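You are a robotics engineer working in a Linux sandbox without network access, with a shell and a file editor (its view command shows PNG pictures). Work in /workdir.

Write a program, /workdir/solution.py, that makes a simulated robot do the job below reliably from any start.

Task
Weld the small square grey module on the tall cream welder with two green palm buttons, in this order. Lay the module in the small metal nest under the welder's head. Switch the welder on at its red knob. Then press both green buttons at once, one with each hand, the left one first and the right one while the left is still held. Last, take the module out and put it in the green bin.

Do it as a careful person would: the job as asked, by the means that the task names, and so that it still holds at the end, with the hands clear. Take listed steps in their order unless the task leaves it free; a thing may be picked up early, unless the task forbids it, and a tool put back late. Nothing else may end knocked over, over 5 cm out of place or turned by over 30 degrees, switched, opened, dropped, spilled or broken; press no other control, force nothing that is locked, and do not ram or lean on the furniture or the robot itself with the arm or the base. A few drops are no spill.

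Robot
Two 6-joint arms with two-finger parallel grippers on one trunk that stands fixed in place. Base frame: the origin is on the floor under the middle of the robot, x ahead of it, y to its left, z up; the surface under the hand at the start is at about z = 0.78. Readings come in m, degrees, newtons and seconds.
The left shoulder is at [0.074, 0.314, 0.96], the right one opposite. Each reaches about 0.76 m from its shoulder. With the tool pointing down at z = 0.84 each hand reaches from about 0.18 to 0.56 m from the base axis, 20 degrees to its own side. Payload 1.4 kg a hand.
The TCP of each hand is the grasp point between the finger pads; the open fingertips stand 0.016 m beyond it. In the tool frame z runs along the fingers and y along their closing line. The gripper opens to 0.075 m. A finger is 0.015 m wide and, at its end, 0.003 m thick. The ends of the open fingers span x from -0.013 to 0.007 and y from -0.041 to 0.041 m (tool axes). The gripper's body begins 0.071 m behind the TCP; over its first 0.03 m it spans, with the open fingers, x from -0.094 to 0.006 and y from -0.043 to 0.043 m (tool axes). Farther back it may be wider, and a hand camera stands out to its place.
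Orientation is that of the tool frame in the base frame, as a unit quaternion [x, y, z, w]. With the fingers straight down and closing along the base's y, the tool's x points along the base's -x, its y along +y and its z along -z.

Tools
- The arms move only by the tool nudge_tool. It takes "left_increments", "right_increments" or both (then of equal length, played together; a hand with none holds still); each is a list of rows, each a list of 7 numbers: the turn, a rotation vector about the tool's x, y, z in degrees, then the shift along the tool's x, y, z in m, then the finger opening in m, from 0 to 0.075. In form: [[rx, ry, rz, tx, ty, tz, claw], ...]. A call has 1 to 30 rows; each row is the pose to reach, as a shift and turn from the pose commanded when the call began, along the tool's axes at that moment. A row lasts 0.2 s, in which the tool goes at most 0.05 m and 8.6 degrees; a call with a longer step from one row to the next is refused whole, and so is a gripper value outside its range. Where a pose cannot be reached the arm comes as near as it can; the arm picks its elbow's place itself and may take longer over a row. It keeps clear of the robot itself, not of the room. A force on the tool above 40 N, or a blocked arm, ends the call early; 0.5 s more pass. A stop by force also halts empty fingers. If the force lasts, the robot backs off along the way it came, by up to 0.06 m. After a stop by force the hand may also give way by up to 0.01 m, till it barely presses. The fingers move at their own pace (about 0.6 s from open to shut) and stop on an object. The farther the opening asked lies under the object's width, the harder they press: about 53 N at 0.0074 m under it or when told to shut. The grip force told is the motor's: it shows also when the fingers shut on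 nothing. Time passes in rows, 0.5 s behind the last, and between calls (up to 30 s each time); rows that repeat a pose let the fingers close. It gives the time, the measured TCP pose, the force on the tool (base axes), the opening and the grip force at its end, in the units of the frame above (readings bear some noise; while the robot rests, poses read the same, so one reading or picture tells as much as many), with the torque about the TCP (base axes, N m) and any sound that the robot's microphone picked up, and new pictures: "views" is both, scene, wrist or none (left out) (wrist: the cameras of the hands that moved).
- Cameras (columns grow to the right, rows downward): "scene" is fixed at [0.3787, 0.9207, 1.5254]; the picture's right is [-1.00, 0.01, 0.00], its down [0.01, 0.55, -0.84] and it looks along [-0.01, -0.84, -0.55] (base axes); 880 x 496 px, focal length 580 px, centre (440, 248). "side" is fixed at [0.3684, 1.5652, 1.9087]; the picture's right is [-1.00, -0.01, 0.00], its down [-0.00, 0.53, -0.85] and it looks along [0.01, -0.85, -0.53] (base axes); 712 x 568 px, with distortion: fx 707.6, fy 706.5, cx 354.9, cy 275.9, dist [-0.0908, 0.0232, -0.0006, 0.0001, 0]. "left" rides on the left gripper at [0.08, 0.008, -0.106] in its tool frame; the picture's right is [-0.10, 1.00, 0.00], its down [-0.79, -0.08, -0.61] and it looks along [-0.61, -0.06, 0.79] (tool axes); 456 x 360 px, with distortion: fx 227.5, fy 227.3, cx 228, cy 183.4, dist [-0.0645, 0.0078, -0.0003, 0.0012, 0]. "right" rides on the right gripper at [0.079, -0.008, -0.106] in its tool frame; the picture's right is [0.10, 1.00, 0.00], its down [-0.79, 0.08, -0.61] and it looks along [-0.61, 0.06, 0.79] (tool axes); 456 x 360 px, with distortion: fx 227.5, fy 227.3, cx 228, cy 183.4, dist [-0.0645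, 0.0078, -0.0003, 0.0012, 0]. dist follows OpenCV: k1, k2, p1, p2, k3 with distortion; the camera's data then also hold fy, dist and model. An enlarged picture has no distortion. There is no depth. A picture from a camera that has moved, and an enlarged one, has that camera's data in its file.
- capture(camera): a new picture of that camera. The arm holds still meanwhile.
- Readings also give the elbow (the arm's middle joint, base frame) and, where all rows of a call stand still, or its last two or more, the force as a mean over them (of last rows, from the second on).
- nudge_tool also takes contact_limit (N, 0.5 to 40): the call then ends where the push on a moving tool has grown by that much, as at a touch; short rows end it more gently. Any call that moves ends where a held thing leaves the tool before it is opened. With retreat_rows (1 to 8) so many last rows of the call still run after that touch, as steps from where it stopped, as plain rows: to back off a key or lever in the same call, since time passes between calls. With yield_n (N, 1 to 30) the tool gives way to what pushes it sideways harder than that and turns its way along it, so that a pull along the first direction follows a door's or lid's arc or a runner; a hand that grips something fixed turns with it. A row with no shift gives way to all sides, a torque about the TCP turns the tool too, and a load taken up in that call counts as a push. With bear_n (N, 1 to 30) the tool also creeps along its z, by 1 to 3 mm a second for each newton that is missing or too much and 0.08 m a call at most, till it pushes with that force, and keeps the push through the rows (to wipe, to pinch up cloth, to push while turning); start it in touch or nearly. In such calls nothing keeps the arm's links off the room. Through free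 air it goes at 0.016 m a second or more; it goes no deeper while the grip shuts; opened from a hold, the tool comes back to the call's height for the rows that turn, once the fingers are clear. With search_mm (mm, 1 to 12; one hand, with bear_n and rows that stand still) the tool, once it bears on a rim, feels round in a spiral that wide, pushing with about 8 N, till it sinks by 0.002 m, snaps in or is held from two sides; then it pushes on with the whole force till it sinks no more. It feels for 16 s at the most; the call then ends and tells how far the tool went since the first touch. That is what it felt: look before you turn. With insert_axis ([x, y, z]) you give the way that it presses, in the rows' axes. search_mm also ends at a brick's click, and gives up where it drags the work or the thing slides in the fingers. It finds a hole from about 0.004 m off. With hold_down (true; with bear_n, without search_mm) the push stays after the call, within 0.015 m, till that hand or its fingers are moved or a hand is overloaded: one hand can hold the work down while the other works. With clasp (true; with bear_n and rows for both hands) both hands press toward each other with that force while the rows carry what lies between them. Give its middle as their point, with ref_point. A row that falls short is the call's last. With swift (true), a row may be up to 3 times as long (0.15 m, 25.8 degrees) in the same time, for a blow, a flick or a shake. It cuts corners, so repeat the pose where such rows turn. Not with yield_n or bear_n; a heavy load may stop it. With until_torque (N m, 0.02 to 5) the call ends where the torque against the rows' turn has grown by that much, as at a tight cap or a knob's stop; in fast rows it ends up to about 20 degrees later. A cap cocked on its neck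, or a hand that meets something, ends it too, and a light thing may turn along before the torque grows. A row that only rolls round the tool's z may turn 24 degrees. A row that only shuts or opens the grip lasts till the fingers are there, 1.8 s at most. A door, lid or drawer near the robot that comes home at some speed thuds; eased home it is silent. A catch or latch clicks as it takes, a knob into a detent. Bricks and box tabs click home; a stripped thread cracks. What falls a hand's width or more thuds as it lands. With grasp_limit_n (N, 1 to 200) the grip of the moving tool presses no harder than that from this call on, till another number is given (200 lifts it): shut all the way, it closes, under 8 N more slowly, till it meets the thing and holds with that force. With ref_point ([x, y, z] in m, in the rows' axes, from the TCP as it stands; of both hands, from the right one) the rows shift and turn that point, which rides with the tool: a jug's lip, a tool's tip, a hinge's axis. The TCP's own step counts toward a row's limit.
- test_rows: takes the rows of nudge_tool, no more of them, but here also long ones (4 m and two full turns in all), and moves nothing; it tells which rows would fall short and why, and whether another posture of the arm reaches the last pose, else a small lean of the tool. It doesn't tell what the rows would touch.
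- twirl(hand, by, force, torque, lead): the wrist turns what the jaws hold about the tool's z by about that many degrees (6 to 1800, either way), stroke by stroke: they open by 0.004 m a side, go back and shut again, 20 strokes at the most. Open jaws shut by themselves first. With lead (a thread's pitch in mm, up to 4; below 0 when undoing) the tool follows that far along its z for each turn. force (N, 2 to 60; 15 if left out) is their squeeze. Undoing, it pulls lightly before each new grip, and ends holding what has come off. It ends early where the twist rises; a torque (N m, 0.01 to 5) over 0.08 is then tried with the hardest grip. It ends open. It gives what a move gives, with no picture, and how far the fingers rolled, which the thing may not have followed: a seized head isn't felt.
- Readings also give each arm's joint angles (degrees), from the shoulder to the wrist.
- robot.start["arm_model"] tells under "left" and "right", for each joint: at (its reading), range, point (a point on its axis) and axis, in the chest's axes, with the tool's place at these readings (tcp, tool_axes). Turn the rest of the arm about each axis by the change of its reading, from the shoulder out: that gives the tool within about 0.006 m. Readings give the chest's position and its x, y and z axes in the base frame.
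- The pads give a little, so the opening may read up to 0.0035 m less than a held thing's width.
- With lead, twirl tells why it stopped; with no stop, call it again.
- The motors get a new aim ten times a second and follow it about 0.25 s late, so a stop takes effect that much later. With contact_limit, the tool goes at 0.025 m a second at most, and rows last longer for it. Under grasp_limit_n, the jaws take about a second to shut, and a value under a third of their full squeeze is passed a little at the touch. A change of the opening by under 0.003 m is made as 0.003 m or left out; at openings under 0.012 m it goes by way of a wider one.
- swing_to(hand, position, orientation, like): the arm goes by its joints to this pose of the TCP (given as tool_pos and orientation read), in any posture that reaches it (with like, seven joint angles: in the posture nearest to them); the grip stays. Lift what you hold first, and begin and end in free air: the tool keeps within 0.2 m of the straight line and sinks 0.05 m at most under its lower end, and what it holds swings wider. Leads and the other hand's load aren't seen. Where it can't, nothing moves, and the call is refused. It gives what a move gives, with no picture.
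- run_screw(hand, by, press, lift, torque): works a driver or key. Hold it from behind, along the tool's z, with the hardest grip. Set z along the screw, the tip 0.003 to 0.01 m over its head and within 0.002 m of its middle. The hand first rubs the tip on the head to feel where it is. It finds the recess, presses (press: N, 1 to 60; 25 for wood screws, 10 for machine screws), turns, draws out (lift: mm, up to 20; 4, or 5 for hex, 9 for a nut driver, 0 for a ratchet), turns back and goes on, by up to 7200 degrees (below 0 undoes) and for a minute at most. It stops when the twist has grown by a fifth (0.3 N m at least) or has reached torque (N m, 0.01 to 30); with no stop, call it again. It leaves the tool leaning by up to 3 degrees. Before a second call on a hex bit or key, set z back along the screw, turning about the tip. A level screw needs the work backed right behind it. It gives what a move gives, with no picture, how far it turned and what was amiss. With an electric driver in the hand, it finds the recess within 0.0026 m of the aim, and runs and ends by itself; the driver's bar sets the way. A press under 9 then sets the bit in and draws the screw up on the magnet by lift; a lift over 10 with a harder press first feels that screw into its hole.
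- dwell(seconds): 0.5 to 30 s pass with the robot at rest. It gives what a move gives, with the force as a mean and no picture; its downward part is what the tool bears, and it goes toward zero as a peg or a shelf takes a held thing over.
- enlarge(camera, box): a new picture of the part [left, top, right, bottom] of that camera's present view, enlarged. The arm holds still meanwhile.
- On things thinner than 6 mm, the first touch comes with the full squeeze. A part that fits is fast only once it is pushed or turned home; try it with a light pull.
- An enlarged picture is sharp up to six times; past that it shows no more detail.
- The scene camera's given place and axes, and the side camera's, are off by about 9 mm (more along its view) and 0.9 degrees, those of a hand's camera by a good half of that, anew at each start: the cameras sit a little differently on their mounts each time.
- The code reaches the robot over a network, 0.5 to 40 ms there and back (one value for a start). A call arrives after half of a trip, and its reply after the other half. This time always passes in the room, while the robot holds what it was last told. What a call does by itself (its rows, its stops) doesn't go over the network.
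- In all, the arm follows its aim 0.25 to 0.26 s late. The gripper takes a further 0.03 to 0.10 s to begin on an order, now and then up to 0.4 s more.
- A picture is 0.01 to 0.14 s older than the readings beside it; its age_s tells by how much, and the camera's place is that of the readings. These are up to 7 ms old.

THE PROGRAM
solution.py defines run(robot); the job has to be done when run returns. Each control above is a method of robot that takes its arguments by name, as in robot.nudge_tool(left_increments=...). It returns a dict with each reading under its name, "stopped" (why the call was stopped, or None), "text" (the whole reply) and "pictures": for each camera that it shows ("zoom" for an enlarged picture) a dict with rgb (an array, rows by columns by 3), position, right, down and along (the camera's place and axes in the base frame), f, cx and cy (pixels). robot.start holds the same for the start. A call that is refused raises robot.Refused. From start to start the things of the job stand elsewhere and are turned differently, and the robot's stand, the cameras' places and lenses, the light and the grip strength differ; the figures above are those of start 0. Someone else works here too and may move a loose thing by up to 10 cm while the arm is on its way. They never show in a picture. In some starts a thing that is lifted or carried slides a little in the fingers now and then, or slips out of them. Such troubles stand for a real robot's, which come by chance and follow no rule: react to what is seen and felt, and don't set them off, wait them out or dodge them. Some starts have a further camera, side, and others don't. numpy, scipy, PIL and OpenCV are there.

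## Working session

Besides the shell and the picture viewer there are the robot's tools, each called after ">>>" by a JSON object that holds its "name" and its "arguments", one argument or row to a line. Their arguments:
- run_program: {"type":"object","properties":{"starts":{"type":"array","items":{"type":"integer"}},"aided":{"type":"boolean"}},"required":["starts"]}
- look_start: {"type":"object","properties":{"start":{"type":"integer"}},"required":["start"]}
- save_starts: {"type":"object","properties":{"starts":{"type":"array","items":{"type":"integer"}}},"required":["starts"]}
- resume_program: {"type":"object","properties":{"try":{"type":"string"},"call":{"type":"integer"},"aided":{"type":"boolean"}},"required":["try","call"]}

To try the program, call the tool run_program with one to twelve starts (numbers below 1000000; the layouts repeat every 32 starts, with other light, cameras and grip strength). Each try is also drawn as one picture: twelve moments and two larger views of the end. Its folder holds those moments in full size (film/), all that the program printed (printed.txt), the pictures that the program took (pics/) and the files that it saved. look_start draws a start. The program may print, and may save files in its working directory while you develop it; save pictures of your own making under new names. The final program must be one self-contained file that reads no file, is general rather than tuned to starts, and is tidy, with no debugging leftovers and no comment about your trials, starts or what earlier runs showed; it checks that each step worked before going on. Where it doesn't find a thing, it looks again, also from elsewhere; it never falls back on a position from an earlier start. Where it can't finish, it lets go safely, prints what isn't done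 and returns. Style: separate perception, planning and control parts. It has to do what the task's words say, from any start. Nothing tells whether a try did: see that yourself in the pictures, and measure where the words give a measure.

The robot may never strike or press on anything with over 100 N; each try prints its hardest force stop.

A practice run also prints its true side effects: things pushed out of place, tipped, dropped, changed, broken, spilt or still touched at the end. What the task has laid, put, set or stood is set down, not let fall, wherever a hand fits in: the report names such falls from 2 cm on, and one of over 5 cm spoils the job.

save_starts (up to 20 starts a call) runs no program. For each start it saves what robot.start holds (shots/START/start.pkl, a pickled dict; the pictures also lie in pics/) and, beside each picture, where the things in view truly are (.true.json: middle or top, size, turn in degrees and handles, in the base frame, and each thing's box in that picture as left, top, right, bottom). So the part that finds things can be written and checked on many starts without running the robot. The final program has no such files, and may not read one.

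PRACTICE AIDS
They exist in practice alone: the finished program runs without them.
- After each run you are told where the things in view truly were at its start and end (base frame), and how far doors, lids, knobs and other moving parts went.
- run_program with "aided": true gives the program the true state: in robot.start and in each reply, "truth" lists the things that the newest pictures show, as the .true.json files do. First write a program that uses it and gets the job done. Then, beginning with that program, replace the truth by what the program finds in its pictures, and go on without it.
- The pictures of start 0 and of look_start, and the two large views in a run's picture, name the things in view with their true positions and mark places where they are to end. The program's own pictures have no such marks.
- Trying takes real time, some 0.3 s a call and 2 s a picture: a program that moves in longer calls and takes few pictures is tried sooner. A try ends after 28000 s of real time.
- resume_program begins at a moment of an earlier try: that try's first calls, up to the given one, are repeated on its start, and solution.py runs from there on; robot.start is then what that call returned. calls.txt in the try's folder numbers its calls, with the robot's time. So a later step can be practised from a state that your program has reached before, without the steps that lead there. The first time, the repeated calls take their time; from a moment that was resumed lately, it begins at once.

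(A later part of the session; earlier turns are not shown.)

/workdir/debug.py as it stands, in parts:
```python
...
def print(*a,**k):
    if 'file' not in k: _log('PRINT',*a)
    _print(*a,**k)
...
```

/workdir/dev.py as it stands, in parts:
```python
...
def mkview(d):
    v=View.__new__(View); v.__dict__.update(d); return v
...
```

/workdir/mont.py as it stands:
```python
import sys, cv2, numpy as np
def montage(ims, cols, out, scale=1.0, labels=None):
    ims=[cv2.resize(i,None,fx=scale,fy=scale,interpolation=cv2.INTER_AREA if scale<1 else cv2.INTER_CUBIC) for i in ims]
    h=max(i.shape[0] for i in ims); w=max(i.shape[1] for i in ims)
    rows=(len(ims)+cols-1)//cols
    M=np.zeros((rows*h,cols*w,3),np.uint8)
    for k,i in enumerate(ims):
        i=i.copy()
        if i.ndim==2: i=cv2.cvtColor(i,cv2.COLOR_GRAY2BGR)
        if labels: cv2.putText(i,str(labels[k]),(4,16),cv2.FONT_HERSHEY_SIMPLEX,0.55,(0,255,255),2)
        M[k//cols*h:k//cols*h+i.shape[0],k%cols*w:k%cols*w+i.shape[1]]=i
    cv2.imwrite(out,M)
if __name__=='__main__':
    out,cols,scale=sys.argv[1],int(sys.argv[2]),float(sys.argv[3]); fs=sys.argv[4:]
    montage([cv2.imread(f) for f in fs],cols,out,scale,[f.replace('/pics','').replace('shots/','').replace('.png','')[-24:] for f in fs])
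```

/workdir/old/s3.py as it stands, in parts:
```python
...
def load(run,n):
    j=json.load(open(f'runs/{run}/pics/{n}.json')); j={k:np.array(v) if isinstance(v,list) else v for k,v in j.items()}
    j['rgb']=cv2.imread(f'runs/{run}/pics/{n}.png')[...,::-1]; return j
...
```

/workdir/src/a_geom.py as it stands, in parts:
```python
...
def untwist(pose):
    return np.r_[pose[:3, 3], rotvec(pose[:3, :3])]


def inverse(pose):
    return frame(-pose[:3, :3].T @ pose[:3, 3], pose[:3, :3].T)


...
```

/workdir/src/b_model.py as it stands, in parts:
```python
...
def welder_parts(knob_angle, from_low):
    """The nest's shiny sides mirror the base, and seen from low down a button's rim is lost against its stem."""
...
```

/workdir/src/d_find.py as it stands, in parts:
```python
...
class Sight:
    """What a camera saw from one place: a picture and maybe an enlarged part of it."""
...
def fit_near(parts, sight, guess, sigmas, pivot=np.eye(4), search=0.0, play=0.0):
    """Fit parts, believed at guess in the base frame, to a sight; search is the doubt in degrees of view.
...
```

```bash
cd /workdir; cat > t51.py <<'E'
from t3 import *
import dev
from multiprocessing import Pool
F=pickle.load(open('tmp/wf.pkl','rb'))
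U=np.array([1e3,1e3,1e3,57.3,57.3,57.3])
def work(f):
    sight=Sight([mkview(v) for v in f['views']],f['camera'],f['blockers']); W=f['guess']
    parts=welder_parts(f['scene']['knob'] if f['scene'] else 0.0,from_low=(inverse(W)@sight.camera)[2,3]<0.08)
    a=fit_near(parts,sight,W,f['sigmas'],f['pivot'],f['search'])
    rough=fit_near(parts,Sight(sight.views[:1],sight.camera,sight.blockers),W,3*f['sigmas'],f['pivot'],6,play=6)
    b=fit_near(parts,sight,rough.pose,3*f['sigmas'],f['pivot'],0)
    c=fit_near(parts,sight,W,3*f['sigmas'],f['pivot'],6)
    return f['run'],f['n'],f['search'],[(round(x.support,2),x.count) for x in (a,b,c)],[untwist(inverse(f['pivot'])@inverse(x.pose)@W@f['pivot'])*U for x in (a,b)]
if __name__=='__main__':
    np.set_printoptions(precision=1)
    R=Pool(2).map(work,F)
    for r in R:
        if r[3][0][0]<0.55 or max(r[3][1][0],r[3][2][0])>r[3][0][0]+0.08: print(r[0],r[1],r[2],r[3],*r[4])
E
time python3 t51.py 2>&1 | sed 's/  */ /g' | cut -c1-150
```

```text
031_start22 8 2.5 [(0.53, 147), (0.64, 149), (0.64, 148)] [-1.1 2.2 -1. -1.1 -0.8 -0.3] [-5.2 0.4 -0.9 -2.3 -0.3 0.4]
031_start22 12 2.5 [(0.61, 114), (0.73, 113), (0.75, 113)] [ 1.6 -4.9 -3.1 0.4 0.4 -0.3] [ 5. -7.3 -7.1 -0.9 0.5 -1.5]
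031_start22 20 2.5 [(0.56, 389), (0.65, 391), (0.65, 391)] [ 1. -2.4 4. 0.1 0.1 -0. ] [-2.8 -2.5 10.9 1.5 -0. 0.5]
032_start3 20 2.5 [(0.56, 141), (0.78, 139), (0.79, 140)] [ 1.3 0.4 -0.1 -0.7 0.1 0.3] [ 3.5 -6. -4.6 -2.4 0.8 0.9]
033_start25 53 2.5 [(0.16, 121), (0.8, 108), (0.77, 109)] [ 2.4 -0.9 1.9 0.9 1.1 -0.6] [ 3.7 -8.1 -0.6 2.1 2.3 -2.1]
033_start25 205 2.5 [(0.55, 65), (0.67, 64), (0.62, 65)] [-1. -0.2 -0.8 0. -0.2 0.1] [-2.4 0.4 -6. 0.3 1.3 0.4]
033_start25 215 2.5 [(0.57, 68), (0.66, 68), (0.62, 68)] [-0.3 0.3 -0.5 0. 0. -0.1] [-1.6 0.9 -6. 0.3 1.5 0.1]
033_start25 235 2.5 [(0.55, 67), (0.68, 65), (0.64, 66)] [-0.5 -0.1 -0.6 0.1 -0. -0. ] [-2.3 0.4 -6.3 0.3 1.6 0.3]
033_start25 245 2.5 [(0.58, 67), (0.64, 66), (0.66, 67)] [-0.4 -0.1 -0.6 -0. -0. -0. ] [-1.5 0.4 -6.3 0.2 1.5 0.3]
033_start25 265 2.5 [(0.61, 71), (0.74, 69), (0.67, 70)] [-0.3 -0.1 -0.5 -0. 0. -0.1] [-2.5 0.7 -5.6 0.2 1.6 0.2]
033_start25 284 2.5 [(0.55, 69), (0.64, 69), (0.6, 70)] [-0.2 -0.1 -0.5 -0. -0. -0. ] [-2. 1. -5.4 0.2 1.5 0.3]
033_start25 294 2.5 [(0.54, 67), (0.64, 66), (0.56, 66)] [-0.5 -0.2 -0.5 -0. -0.1 0.1] [-1.9 1.1 -6.4 0.3 1.6 0.6]
034_start0 9 2.5 [(0.61, 149), (0.73, 151), (0.71, 151)] [-0.1 1.4 -0.1 -1. 0. -0.1] [-3.6 -2.5 -2.1 -2.1 0.7 0.1]
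034_start0 13 2.5 [(0.24, 106), (0.9, 102), (0.89, 102)] [-1.3 1.7 -1. -0.4 -0.2 -0.6] [-0. 1.3 -7.5 1.8 -3.8 -1.4]
034_start21 46 2.5 [(0.6, 65), (0.89, 63), (0.83, 65)] [ 0.1 1.3 -1. -0.4 0.2 0. ] [-1.2 2.4 -5.1 -0. 2.5 1.1]
034_start24 17 2.5 [(0.53, 88), (0.57, 87), (0.55, 88)] [-0.3 0.1 -0.8 -0. 0. 0.1] [-0.8 -2.9 -6.3 -0.4 1.2 -0.9]
034_start24 114 2.5 [(0.51, 90), (0.59, 91), (0.6, 91)] [-1.1 0.1 -1.3 0. -0.2 0. ] [-2.5 -2.4 -5.7 -0.4 1. -0.6]
034_start24 130 2.5 [(0.59, 283), (0.64, 284), (0.67, 283)] [-0.6 -0.8 2. 0.5 0.8 -0.6] [-2.1 -0.3 3.6 1. 1. -0.4]
034_start24 131 2.5 [(0.49, 79), (0.55, 80), (0.5, 80)] [-0.5 -0.9 -1.2 0.2 -0.2 0.2] [-2.1 -3.5 -6.3 -0.5 1.3 0. ]
034_start24 147 2.5 [(0.5, 101), (0.55, 102), (0.52, 103)] [-1. -0.3 -1.1 -0.1 -0.3 0.1] [-1.9 -3.2 -3.5 -0.8 0.2 -0.2]
035_start48 17 2.5 [(0.56, 160), (0.66, 155), (0.64, 152)] [ 2.1 -0.1 2.1 -0.8 0.3 0.9] [ 6.3 -1.2 -1.2 -2.1 -1.6 1.6]
035_start48 21 2.5 [(0.44, 425), (0.71, 442), (0.71, 442)] [ 0. -4.6 -5.4 2.1 0.2 -2.6] [ 0.2 -5.8 1.3 2.5 -0.4 -3.5]
035_start48 37 2.5 [(0.57, 316), (0.47, 320), (0.68, 328)] [-1.4 -0.4 3.1 -0.2 -1.4 0. ] [-10.6 -4.1 11. -2.9 4.4 1. ]
035_start48 38 2.5 [(0.27, 440), (0.73, 450), (0.7, 450)] [-1.8 -2.2 -1.1 0. -0.3 -1.3] [-1.8 -5.9 -0.6 2.5 -0.3 -3.5]
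035_start48 46 2.5 [(0.49, 179), (0.78, 179), (0.78, 179)] [ 1.2 -3.4 1.3 1.6 0.2 -0.7] [-4.6 -2.1 -0.4 2.4 -0.4 -3.7]
035_start59 26 2.5 [(0.46, 421), (0.85, 422), (0.85, 420)] [ 1.8 0.1 2.2 0.3 0.7 -1. ] [ 1.6 -3.5 10.9 0.7 -2. -3.5]
035_start59 27 2.5 [(0.46, 406), (0.86, 428), (0.86, 428)] [ 4.6 -1. 0.4 1. 0.4 -2.3] [ 2.7 -3.1 11. 0.9 -2. -3.6]
035_start59 28 2.5 [(0.4, 422), (0.82, 439), (0.82, 439)] [ 2.2 -0.8 1.5 1. 0.3 -2.3] [ 2.7 -3. 10.9 1. -2.3 -3.7]
035_start59 39 2.5 [(0.58, 99), (0.79, 101), (0.79, 101)] [ 1.4 -7.4 5.3 1.8 -1.9 -0.6] [ 2.6 -10.3 6.4 0.7 -2.8 -1.8]
035_start62 8 2.5 [(0.54, 153), (0.51, 144), (0.57, 153)] [ 0.8 -0.8 0.5 0.6 0.5 -0.1] [ 8.6 -23.5 -3.5 -3.6 0.1 -0.4]
035_start62 18 2.5 [(0.49, 222), (0.44, 218), (0.44, 217)] [-2.6 0.5 -2.8 0.3 -0.5 0. ] [ 2.5 12.1 -9.3 0.8 -1.6 0.6]
035_start62 43 2.5 [(0.52, 124), (0.58, 124), (0.56, 124)] [-0.1 0.1 -0.7 0. -0.1 -0.1] [-0.4 1. -2.7 0.5 0.3 -0.1]
035_start63 17 2.5 [(0.64, 174), (0.73, 175), (0.72, 177)] [ 0.3 0.4 -3. -0.3 -0.9 0.8] [ 4.1 -0.7 -5.7 -1. -1.7 0.4]
025_start14 18 2.5 [(0.49, 89), (0.53, 89), (0.56, 89)] [-0.2 -0.5 -0.5 -0.1 -0. 0.2] [-0.3 -2.9 -6.5 -0.2 1.3 -0.8]
025_start14 20 2.5 [(0.62, 217), (0.71, 214), (0.67, 215)] [-1.8 -0.3 -2.7 0.4 -0.4 -0.5] [-0.1 -2.6 -6.5 -0.7 -0.1 -1.2]
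025_start23 30 2.5 [(0.49, 105), (0.64, 104), (0.65, 104)] [ 4. -0.6 2. 0. 2.2 0.1] [-1. 0.1 -2.2 0.4 4. -0.5]
025_start29 23 2.5 [(0.46, 293), (0.48, 285), (0.49, 286)] [1.7 1.6 1.2 1. 0.4 0.1] [-7.3 -3.7 6.2 -2. 6.5 1.9]
025_start8 26 2.5 [(0.62, 293), (0.71, 292), (0.7, 292)] [ 2.9 0. 3.3 -0.7 -0.2 1.1] [ 3.8 -0.6 4. -1. -0.7 1. ]
026_start12 25 2.5 [(0.48, 299), (0.5, 299), (0.51, 302)] [ 0.9 -1.4 0.4 -1.3 0.3 -0.1] [ 1.4 -2. 0. -1.7 0. -0.1]
026_start14 16 2.5 [(0.5, 222), (0.42, 221), (0.5, 216)] [-2.8 -0.8 -1.5 0. -0.4 -0.2] [-4.2 -2.1 -4.9 -0.7 1.2 -0.5]
026_start14 17 2.5 [(0.47, 88), (0.59, 88), (0.57, 91)] [-1.1 -0.1 -1.2 0.1 -0.2 0. ] [-2.1 -1.2 -6. 0. 0.9 -0.4]
026_start8 14 2.5 [(0.52, 87), (0.58, 86), (0.56, 87)] [-0.2 1. -0.1 -0.3 -0. 0.1] [ 1.9 1.1 -4.9 -0.8 0.4 -0.2]
026_start8 17 2.5 [(0.73, 105), (0.81, 103), (0.78, 103)] [-1. -1.1 -2.3 0.1 -0.6 0.4] [ 1.1 -2.9 -10.1 -0.9 0.4 -0.4]
026_start8 22 2.5 [(0.52, 82), (0.57, 79), (0.56, 79)] [ 0.2 -1.4 -0.7 0.3 -0.1 0.3] [-0.7 -0.2 -2.1 0.5 0.3 0.8]
027_start15 12 2.5 [(0.73, 56), (0.81, 52), (0.8, 51)] [ 0.1 -1.8 0.6 0.2 -0.4 -0.6] [ 1.9 -2.4 2.5 -0.2 -1.5 -0.2]
027_start18 27 2.5 [(0.54, 172), (0.76, 169), (0.85, 169)] [ 8.6 7.8 12.3 -0.8 0.3 -1.1] [ 9.1 9.9 17.1 1.4 -1.2 -3.8]
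027_start18 28 2.5 [(0.12, 163), (0.83, 156), (0.83, 157)] [ 6.4 2.3 6.1 -0.3 1.9 -0.3] [10.4 6.9 16.5 -1.2 -1. -3.9]
027_start18 29 2.5 [(0.73, 166), (0.84, 170), (0.85, 170)] [10. 7.5 12.6 -0.5 0.4 -3.7] [10.2 7.1 16.1 -1. -0.9 -3.8]
028_start12 25 2.5 [(0.56, 107), (0.67, 106), (0.64, 106)] [-1.4 1.2 -0.9 -0.6 -0.1 -0. ] [ 1.5 -2.5 -3.3 -2.8 -0.6 -0.2]
028_start12 35 2.5 [(0.5, 291), (0.52, 284), (0.49, 294)] [ 0.8 -2.4 0.3 -1.4 0.4 0.1] [-9.7 2. 7.6 1.5 6.8 -0.7]
028_start12 42 2.5 [(0.76, 80), (0.95, 78), (0.91, 78)] [-0.7 -0.2 -1.3 1.5 -0.6 -1.3] [ 2. 1.6 -4.4 2.7 -0.9 -0.8]
028_start18 37 2.5 [(0.42, 65), (0.93, 57), (0.92, 60)] [-2.3 -1.7 -2.7 0.2 -0.4 0.2] [-0.5 0.8 -7.2 3.3 0.5 -0.6]
028_start2 18 2.5 [(0.58, 217), (0.68, 212), (0.74, 216)] [ 1.2 0.1 0.5 -0.2 0.2 0. ] [-0.5 -0.5 -1. -0.7 -0.5 0.6]
028_start3 27 2.5 [(0.72, 85), (0.89, 85), (0.89, 84)] [-0.5 -1.6 -1.4 1.2 -1. -0.7] [ 0.1 -1.5 -2. 2.1 -1.3 -1.1]
028_start5 21 2.5 [(0.71, 421), (0.79, 471), (0.79, 472)] [ 2.5 0.5 0.8 -0.3 -0.6 0.7] [ 4.4 1.7 1.4 -0. -1.5 1.2]
028_start5 24 2.5 [(0.71, 420), (0.8, 468), (0.78, 470)] [ 2.6 0.2 0.3 -0.2 -0.4 0.5] [ 4.7 1.1 0.8 0. -1.4 0.9]
real	1m12.991s
user	2m17.109s
sys	0m1.810s
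```

```bash
cd /workdir; cat > t52.py <<'E'
from dev import *
m,P,A=pickle.load(open(glob.glob('runs/035_start48*/moves.pkl')[0],'rb'))
np.set_printoptions(precision=1)
for p in P:
    if 355<p['t']<370 or 430<p['t']<446: print(round(p['t'],1),p['who'][:4],'cmd',p['real'][:3,3]*1e3,'read',p['read'][:3,3]*1e3,'diff',(p['real'][:3,3]-p['read'][:3,3])*1e3,p['force'],p['stopped'])
E
python3 t52.py | cut -c1-220; cat src/b_model.py
```

```text
355.2 ['feel', '_f', 'take', 'bring'] cmd [496.9 -97.  788.5] read [498.9 -95.2 795. ] diff [-2.  -1.8 -6.5] [0.2, 0.4, 3.3] False
356.5 ['set_opening', '_s', 'take', 'bring'] cmd [496.9 -97.  788.5] read [499.9 -95.8 795.4] diff [-3.  -1.2 -6.9] [-1.9, -1.7, 1.4] False
357.9 ['move', '_p', 'reach', 'draw_back'] cmd [502.1 -93.6 842.4] read [498.1 -97.  831.6] diff [ 4.   3.4 10.8] [2.1, -0.2, -3.0] False
362.1 ['move', '_p', 'go', 'over_bin'] cmd [ 659.5 -328.4  877.7] read [ 658.1 -329.   881.9] diff [ 1.4  0.6 -4.2] [0.9, -0.3, 1.3] False
365.0 ['move', '_p', 'reach', 'set_down'] cmd [ 664.3 -317.6  874.7] read [ 662.9 -318.9  880.3] diff [ 1.4  1.3 -5.6] [-1.9, -0.1, 1.1] False
365.9 ['correct', '_cor', 'reach', 'set_down'] cmd [ 664.3 -316.4  869.7] read [ 663.  -317.9  877. ] diff [ 1.3  1.5 -7.3] [-0.6, -0.1, 1.0] False
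368.1 ['feel', '_f', 'lower', 'set_down'] cmd [ 664.8 -316.5  860. ] read [ 663.9 -318.4  864.6] diff [ 0.9  1.9 -4.6] [2.2, -0.2, 1.1] False
368.8 ['relax', 'park', 'let_go', 'bring'] cmd [ 665.3 -317.8  862.8] read [ 664.3 -318.8  864.4] diff [ 1.   1.  -1.6] [-7.9, 0.4, -1.0] False
369.8 ['move', '_p', 'reach', 'draw_back'] cmd [ 665.8 -317.8  872.5] read [ 663.1 -318.2  870.1] diff [2.7 0.4 2.4] [2.7, -1.2, 0.8] False
430.5 ['move', '_p', 'go', 'over_bin'] cmd [ 681.4 -300.4  875.1] read [ 677.3 -303.2  871.2] diff [4.1 2.8 3.9] [-10.2, 0.5, -1.3] False
433.4 ['move', '_p', 'reach', 'set_down'] cmd [ 670.8 -316.4  884.1] read [ 672.1 -313.7  877.9] diff [-1.3 -2.7  6.2] [3.5, 0.8, -0.8] False
434.6 ['correct', '_cor', 'reach', 'set_down'] cmd [ 665.2 -317.3  872.5] read [ 665.1 -315.1  874.1] diff [ 0.1 -2.2 -1.6] [5.0, -1.0, 1.0] False
436.8 ['feel', '_f', 'lower', 'set_down'] cmd [ 664.2 -317.3  849.9] read [ 664.5 -315.5  857.6] diff [-0.3 -1.8 -7.7] [0.0, 0.0, 1.8] False
439.2 ['feel', '_f', 'lower', 'set_down'] cmd [ 663.9 -316.6  828.9] read [ 663.5 -315.7  835.1] diff [ 0.4 -0.9 -6.2] [-7.9, 0.4, 0.7] False
441.6 ['feel', '_f', 'lower', 'set_down'] cmd [ 663.7 -315.9  807.8] read [ 662.7 -315.2  813.6] diff [ 1.  -0.7 -5.8] [2.1, -0.8, 0.9] False
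443.7 ['feel', '_f', 'lower', 'set_down'] cmd [ 663.5 -315.3  786.8] read [ 663.  -313.9  792.8] diff [ 0.5 -1.4 -6. ] [-1.1, 0.3, 1.6] False
445.1 ['feel', '_f', 'lower', 'set_down'] cmd [ 663.4 -316.3  779.8] read [ 665.9 -315.2  792.1] diff [ -2.5  -1.1 -12.3] [-6.0, 0.7, 2.8] False
445.8 ['relax', 'release', 'set_down', 'put'] cmd [ 666.3 -315.2  794.2] read [ 665.4 -314.6  792.5] diff [ 0.9 -0.6  1.7] [0.5, -0.6, -0.4] False


# ---------------------------------------------------------------- shapes of the things and of the hand
# The welder's frame has its origin in the middle of the nest's top, with x away from the robot.
# The module's and the bin's frames are upright and lie in the middle of the ground that they stand on.
# The module's stance is the angle by which it is tipped about y: on edge, its label looks along x.

TABLE_Z = 0.78
NEST_HEIGHT = 0.045
BASE_HEIGHT = 0.03
BASE_BOX = ((-0.083, 0.168), (-0.145, 0.145), (-NEST_HEIGHT, BASE_HEIGHT - NEST_HEIGHT))
NEST_BOX = ((-0.041, 0.041), (-0.041, 0.041), (BASE_HEIGHT - NEST_HEIGHT, 0))
BUTTONS = {"left": np.array([-0.05, 0.115, 0.009]), "right": np.array([-0.05, -0.115, 0.009])}
KNOB = np.array([-0.066, 0.0, 0.245])
KNOB_ON = 90.0
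LAMP, DISPLAY = np.array([-0.042, 0.0, 0.3413]), np.array([-0.0422, 0.0, 0.3902])
MODULE_HALF, MODULE_TOP = 0.026, 0.0185
FACE_UP, ON_EDGE, FACE_DOWN = 0, 90, 180
TOPPLING_ANGLE = 69
BIN_HALF, BIN_MOUTH, BIN_FLOOR = (0.1042, 0.08), (0.097, 0.0721), (0.0896, 0.0645)
BIN_TOP, BIN_FLOOR_Z = 0.06, 0.004
CLUTTER_TOP = 0.022
WIDE_OPEN = 0.075
FINGERTIP = np.array([0.005, 0.0, 0.016])
HAND_BOXES = [((-0.13, 0.01), (-0.07, 0.07), (-0.28, 0.02)), ((0, 0.11), (-0.025, 0.025), (-0.14, -0.095))]

GREEN = (-0.5, 1.0, -0.5)
PALE = (0.5, -1.0, 0.5)
RED = (1.0, -0.6, -0.4)
GLOW = (2.0, -1.0, 0.0)
DARK = (-0.3, -0.4, -0.3)
BRIGHT = (0.3, 0.4, 0.3)
GREY = (0.8, -1.0, 0.2)
DEEP_GREEN = (0.0, 0.9, -0.9)


class Part:
    """A convex piece of a thing, and how its edge shows: the colour mix that is higher inside it.

    A part with no colour only hides others. only picks the outline points to use and most limits their number;
    facing keeps the side of a level outline that is near to the camera (1) or far from it (-1).
    An unsigned edge may step either way, and a part that doesn't hide is only an outline.
    """

    def __init__(self, corners, colour=None, signed=True, only=None, most=90, facing=0, hides=True):
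        self.corners, self.colour, self.signed = corners, colour, signed
        self.only, self.most, self.facing = only, most, facing
        solid = np.linalg.matrix_rank(corners - corners[0], tol=1e-6) == 3
        self.planes = planes_of(corners) if solid and hides else None


def knob_parts(angle):
    turn = frame((0, 0, KNOB[2]), rot([np.radians(angle), 0, 0]))
    disc = lathe((0, 0, 0), [(0.0177, -0.0427), (0.0177, -0.0411)], axis=0)
    bar = box((KNOB[0], -0.0427), (-0.0058, 0.0058), (-0.0185, 0.0185))
    return [Part(apply(turn, disc), RED, only=lambda spots: np.abs(apply(inverse(turn), spots)[:, 1]) > 0.008),
            Part(apply(turn, bar))]


def welder_parts(knob_angle, from_low):
    """The nest's shiny sides mirror the base, and seen from low down a button's rim is lost against its stem."""
    dome = [(0.0193, -0.0068), (0.0193, 0.0011), (0.016, 0.0052), (0.0073, 0.0088), (0.001, 0.0091)]
    wide, narrow = (-0.0412, 0.0412), (-0.0385, 0.0385)
    bevel = np.vstack([box(wide, narrow, (-0.0027,)), box(narrow, wide, (-0.0027,)), box(narrow, narrow, (0,))])
    plate = np.vstack([bevel, bevel * [1, 1, 0] - [0, 0, 0.015]])
    rim = (lambda spots: spots[:, 2] > -0.0065) if from_low else None
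    return [*(Part(lathe(top * [1, 1, 0], dome, sides=16), GREEN, only=rim) for top in BUTTONS.values()),
            *(Part(box((-0.0135, 0.0197), (side * 0.0336, side * 0.0394), (0, 0.0023)), DARK) for side in (1, -1)),
            Part(box((0.0337, 0.0394), (-0.0196, 0.0196), (0, 0.0023)), DARK),
            Part(plate, BRIGHT, signed=False, only=lambda spots: spots[:, 2] > -0.014, most=150),
            Part(bevel, BRIGHT, signed=False, most=150, facing=1, hides=False),
            Part(lathe((0, 0, 0), [(0.0239, 0.0742), (0.0115, 0.1026)]), BRIGHT, signed=False),
            Part(lathe((0, 0, 0), [(0.0236, 0.1119), (0.0236, 0.1274)]), DARK),
            Part(lathe((0, 0, 0), [(0.02, 0.1274), (0.02, 0.19)]), BRIGHT, signed=False,
                 only=lambda spots: np.abs(spots[:, 2] - 0.155) < 0.02),
            Part(lathe(LAMP, [(0.0052, 0), (0.0042, -0.0022)], axis=0, sides=12), GREEN),
            Part(DISPLAY + box((0, 0.003), (-0.03, 0.03), (-0.0143, 0.0143)), DARK),
            Part(box((-0.038, 0.165), (-0.037, 0.037), (0.185, 0.44))),
            Part(box(BASE_BOX[0], BASE_BOX[1], (-NEST_HEIGHT, -0.0155))),
            *knob_parts(knob_angle)]


def tipped(angle):
    """The module's own frame when it is tipped about y so far, placed so that it comes to rest over the origin."""
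    flat, turn = box(*[(-MODULE_HALF, MODULE_HALF)] * 2, (0, MODULE_TOP)), rot([0, np.radians(angle), 0])
    corners = flat @ turn.T
    lowest = np.argmin(corners[:, 2])
    shift = flat[lowest, 0] - corners[lowest, 0] if abs(angle) < TOPPLING_ANGLE else -corners[:, 0].mean()
    return frame([shift, 0, -corners[lowest, 2]], turn)


@functools.cache
def module_parts(angle):
    """Body, top and label of the module, tipped by angle."""
    body, top = (apply(tipped(angle), slab(MODULE_HALF, MODULE_HALF, 0.0034, zs))
                 for zs in ((0, MODULE_TOP), (MODULE_TOP,)))
    label = apply(tipped(angle), slab(0.0122, 0.0092, 0.0015, (MODULE_TOP + 0.002,)))
    return [Part(body, BRIGHT, signed=False, most=160), Part(top, BRIGHT, signed=False, most=120), Part(label, BRIGHT)]


@functools.cache
def bin_parts():
    """The walls show greener than the table, the rim and the floor."""
    body = Part(np.vstack([slab(0.099, 0.076, 0.012, (BIN_TOP - 0.004,)), slab(0.087, 0.067, 0.008, (0,))]), GREEN,
                only=lambda spots: spots[:, 2] < 0.045, most=160, hides=False)
    posts = [np.array([[*BIN_MOUTH, BIN_TOP - 0.001], [*np.add(BIN_FLOOR, 0.002), 0]]) * [x, y, 1]
             for x, y in ((1, 1), (1, -1), (-1, -1), (-1, 1))]
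    walls = [np.vstack([posts[index - 1], post]) for index, post in enumerate(posts)]
    return [body, *(Part(np.vstack([wall, wall * [1.005, 1.005, 1]])) for wall in walls),
            Part(slab(*BIN_HALF, 0.014, (BIN_TOP,)), PALE, most=160, facing=1),
            Part(slab(*BIN_MOUTH, 0.01, (BIN_TOP,)), GREEN, most=160, facing=-1),
            Part(slab(*BIN_FLOOR, 0.006, (BIN_FLOOR_Z,)), PALE, most=160, facing=-1)]


def finger_parts(width):
    parts = []
    for side in (1, -1):
        def finger(*rings):
            return np.array([[x, side * (width / 2 + y), z] for ring in rings for x, y, z in ring])

        tip = [(0.0057, 0, 0.016), (0.0057, 0.0028, 0.016), (-0.006, 0, 0.0153), (-0.006, 0.0028, 0.0153)]
        kink = [(0.006, 0, -0.0106), (0.006, 0.0073, -0.0106), (-0.026, 0, -0.0106), (-0.026, 0.005, -0.0106)]
        root = [(0.0055, 0.002, -0.058), (0.0055, 0.0275, -0.058), (-0.0542, 0.0034, -0.036), (-0.0542, 0.008, -0.036)]

        def clear_of_body(spots):
            outer = (np.abs(spots[:, 1]) > width / 2 + 0.008) & (spots[:, 2] > -0.05) & (spots[:, 0] > 0)
            return (spots[:, 2] < -0.012) & ((spots[:, 2] > -0.033) | outer)

        parts += [Part(finger(tip, kink), DARK, only=lambda spots: spots[:, 2] > -0.004),
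                  Part(finger(kink, root), DARK, only=clear_of_body)]
    return parts


def gripper_solids(width):
    """The fingers and the gripper's body as convex solids in the tool's frame."""
    section = ((0.006, 0.016, 0.003), (-0.007, 0.016, 0.003), (0.006, -0.062, 0.03), (-0.094, -0.06, 0.02))
    fingers = [np.array([[x, side * (width / 2 + y), z] for x, z, thick in section for y in (0, thick)])
               for side in (1, -1)]
    return [*fingers, box((-0.094, 0.008), (-0.045, 0.045), (-0.11, -0.064))]


def camera_solids():
    """The hand's camera and its stalk as convex solids in the tool's frame."""
    housing = box((-0.013, 0.013), (-0.021, 0.021), (-0.013, 0.013))
    return [box((-0.015, 0.08), (-0.012, 0.012), (-0.123, -0.108)),
            apply(frame((0.089, 0, -0.118), rot([0, -0.66, 0])), housing)]


def module_box(stance):
    """The room that the module takes up, as (xs, ys, zs)."""
    half, top = (MODULE_TOP / 2, 2 * MODULE_HALF) if stance == ON_EDGE else (MODULE_HALF, MODULE_TOP)
    return (-half, half), (-MODULE_HALF, MODULE_HALF), (0, top)


def module_solid(stance):
    return box(*module_box(stance))


def welder_boxes():
    """The room that the welder takes up."""
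    feet = [((x - 0.013, x + 0.013), (side * 0.145, side * 0.173), (-NEST_HEIGHT, 0.002 - NEST_HEIGHT))
            for x in (-0.02, 0.115) for side in (1, -1)]
    buttons = [((x - 0.018, x + 0.018), (y - 0.018, y + 0.018), (-0.015, z)) for x, y, z in BUTTONS.values()]
    return [BASE_BOX, NEST_BOX, *feet, *buttons,
            ((0.05, 0.168), (-0.03, 0.03), (-0.015, 0.185)),
            *(((-x, x), (-y, y), (0.074, 0.185)) for x, y in ((0.0235, 0.008), (0.017, 0.017), (0.008, 0.0235))),
            ((-0.029, 0.0), (-0.006, 0.006), (0.112, 0.128)),
            ((-0.041, 0.168), (-0.04, 0.04), (0.185, 0.6)),
            ((-0.02, 0.06), (-0.06, 0.0), (0.2, 0.3)),
            ((KNOB[0], -0.041), (-0.017, 0.017), (KNOB[2] - 0.017, KNOB[2] + 0.017))]


def bin_boxes():
    """The bin's floor, and its flaring walls in three bands."""
    (long, wide), boxes = BIN_HALF, []
    for band in range(3):
        inner = BIN_FLOOR + np.subtract(BIN_MOUTH, BIN_FLOOR) * (band + 0.5) / 3
        zs = (band * BIN_TOP / 3, (band + 1) * BIN_TOP / 3)
        for side in (1, -1):
            boxes += [((side * inner[0], side * long), (-wide, wide), zs),
                      ((-long, long), (side * inner[1], side * wide), zs)]
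    return [((-long, long), (-wide, wide), (0, BIN_FLOOR_Z)), *boxes]
```

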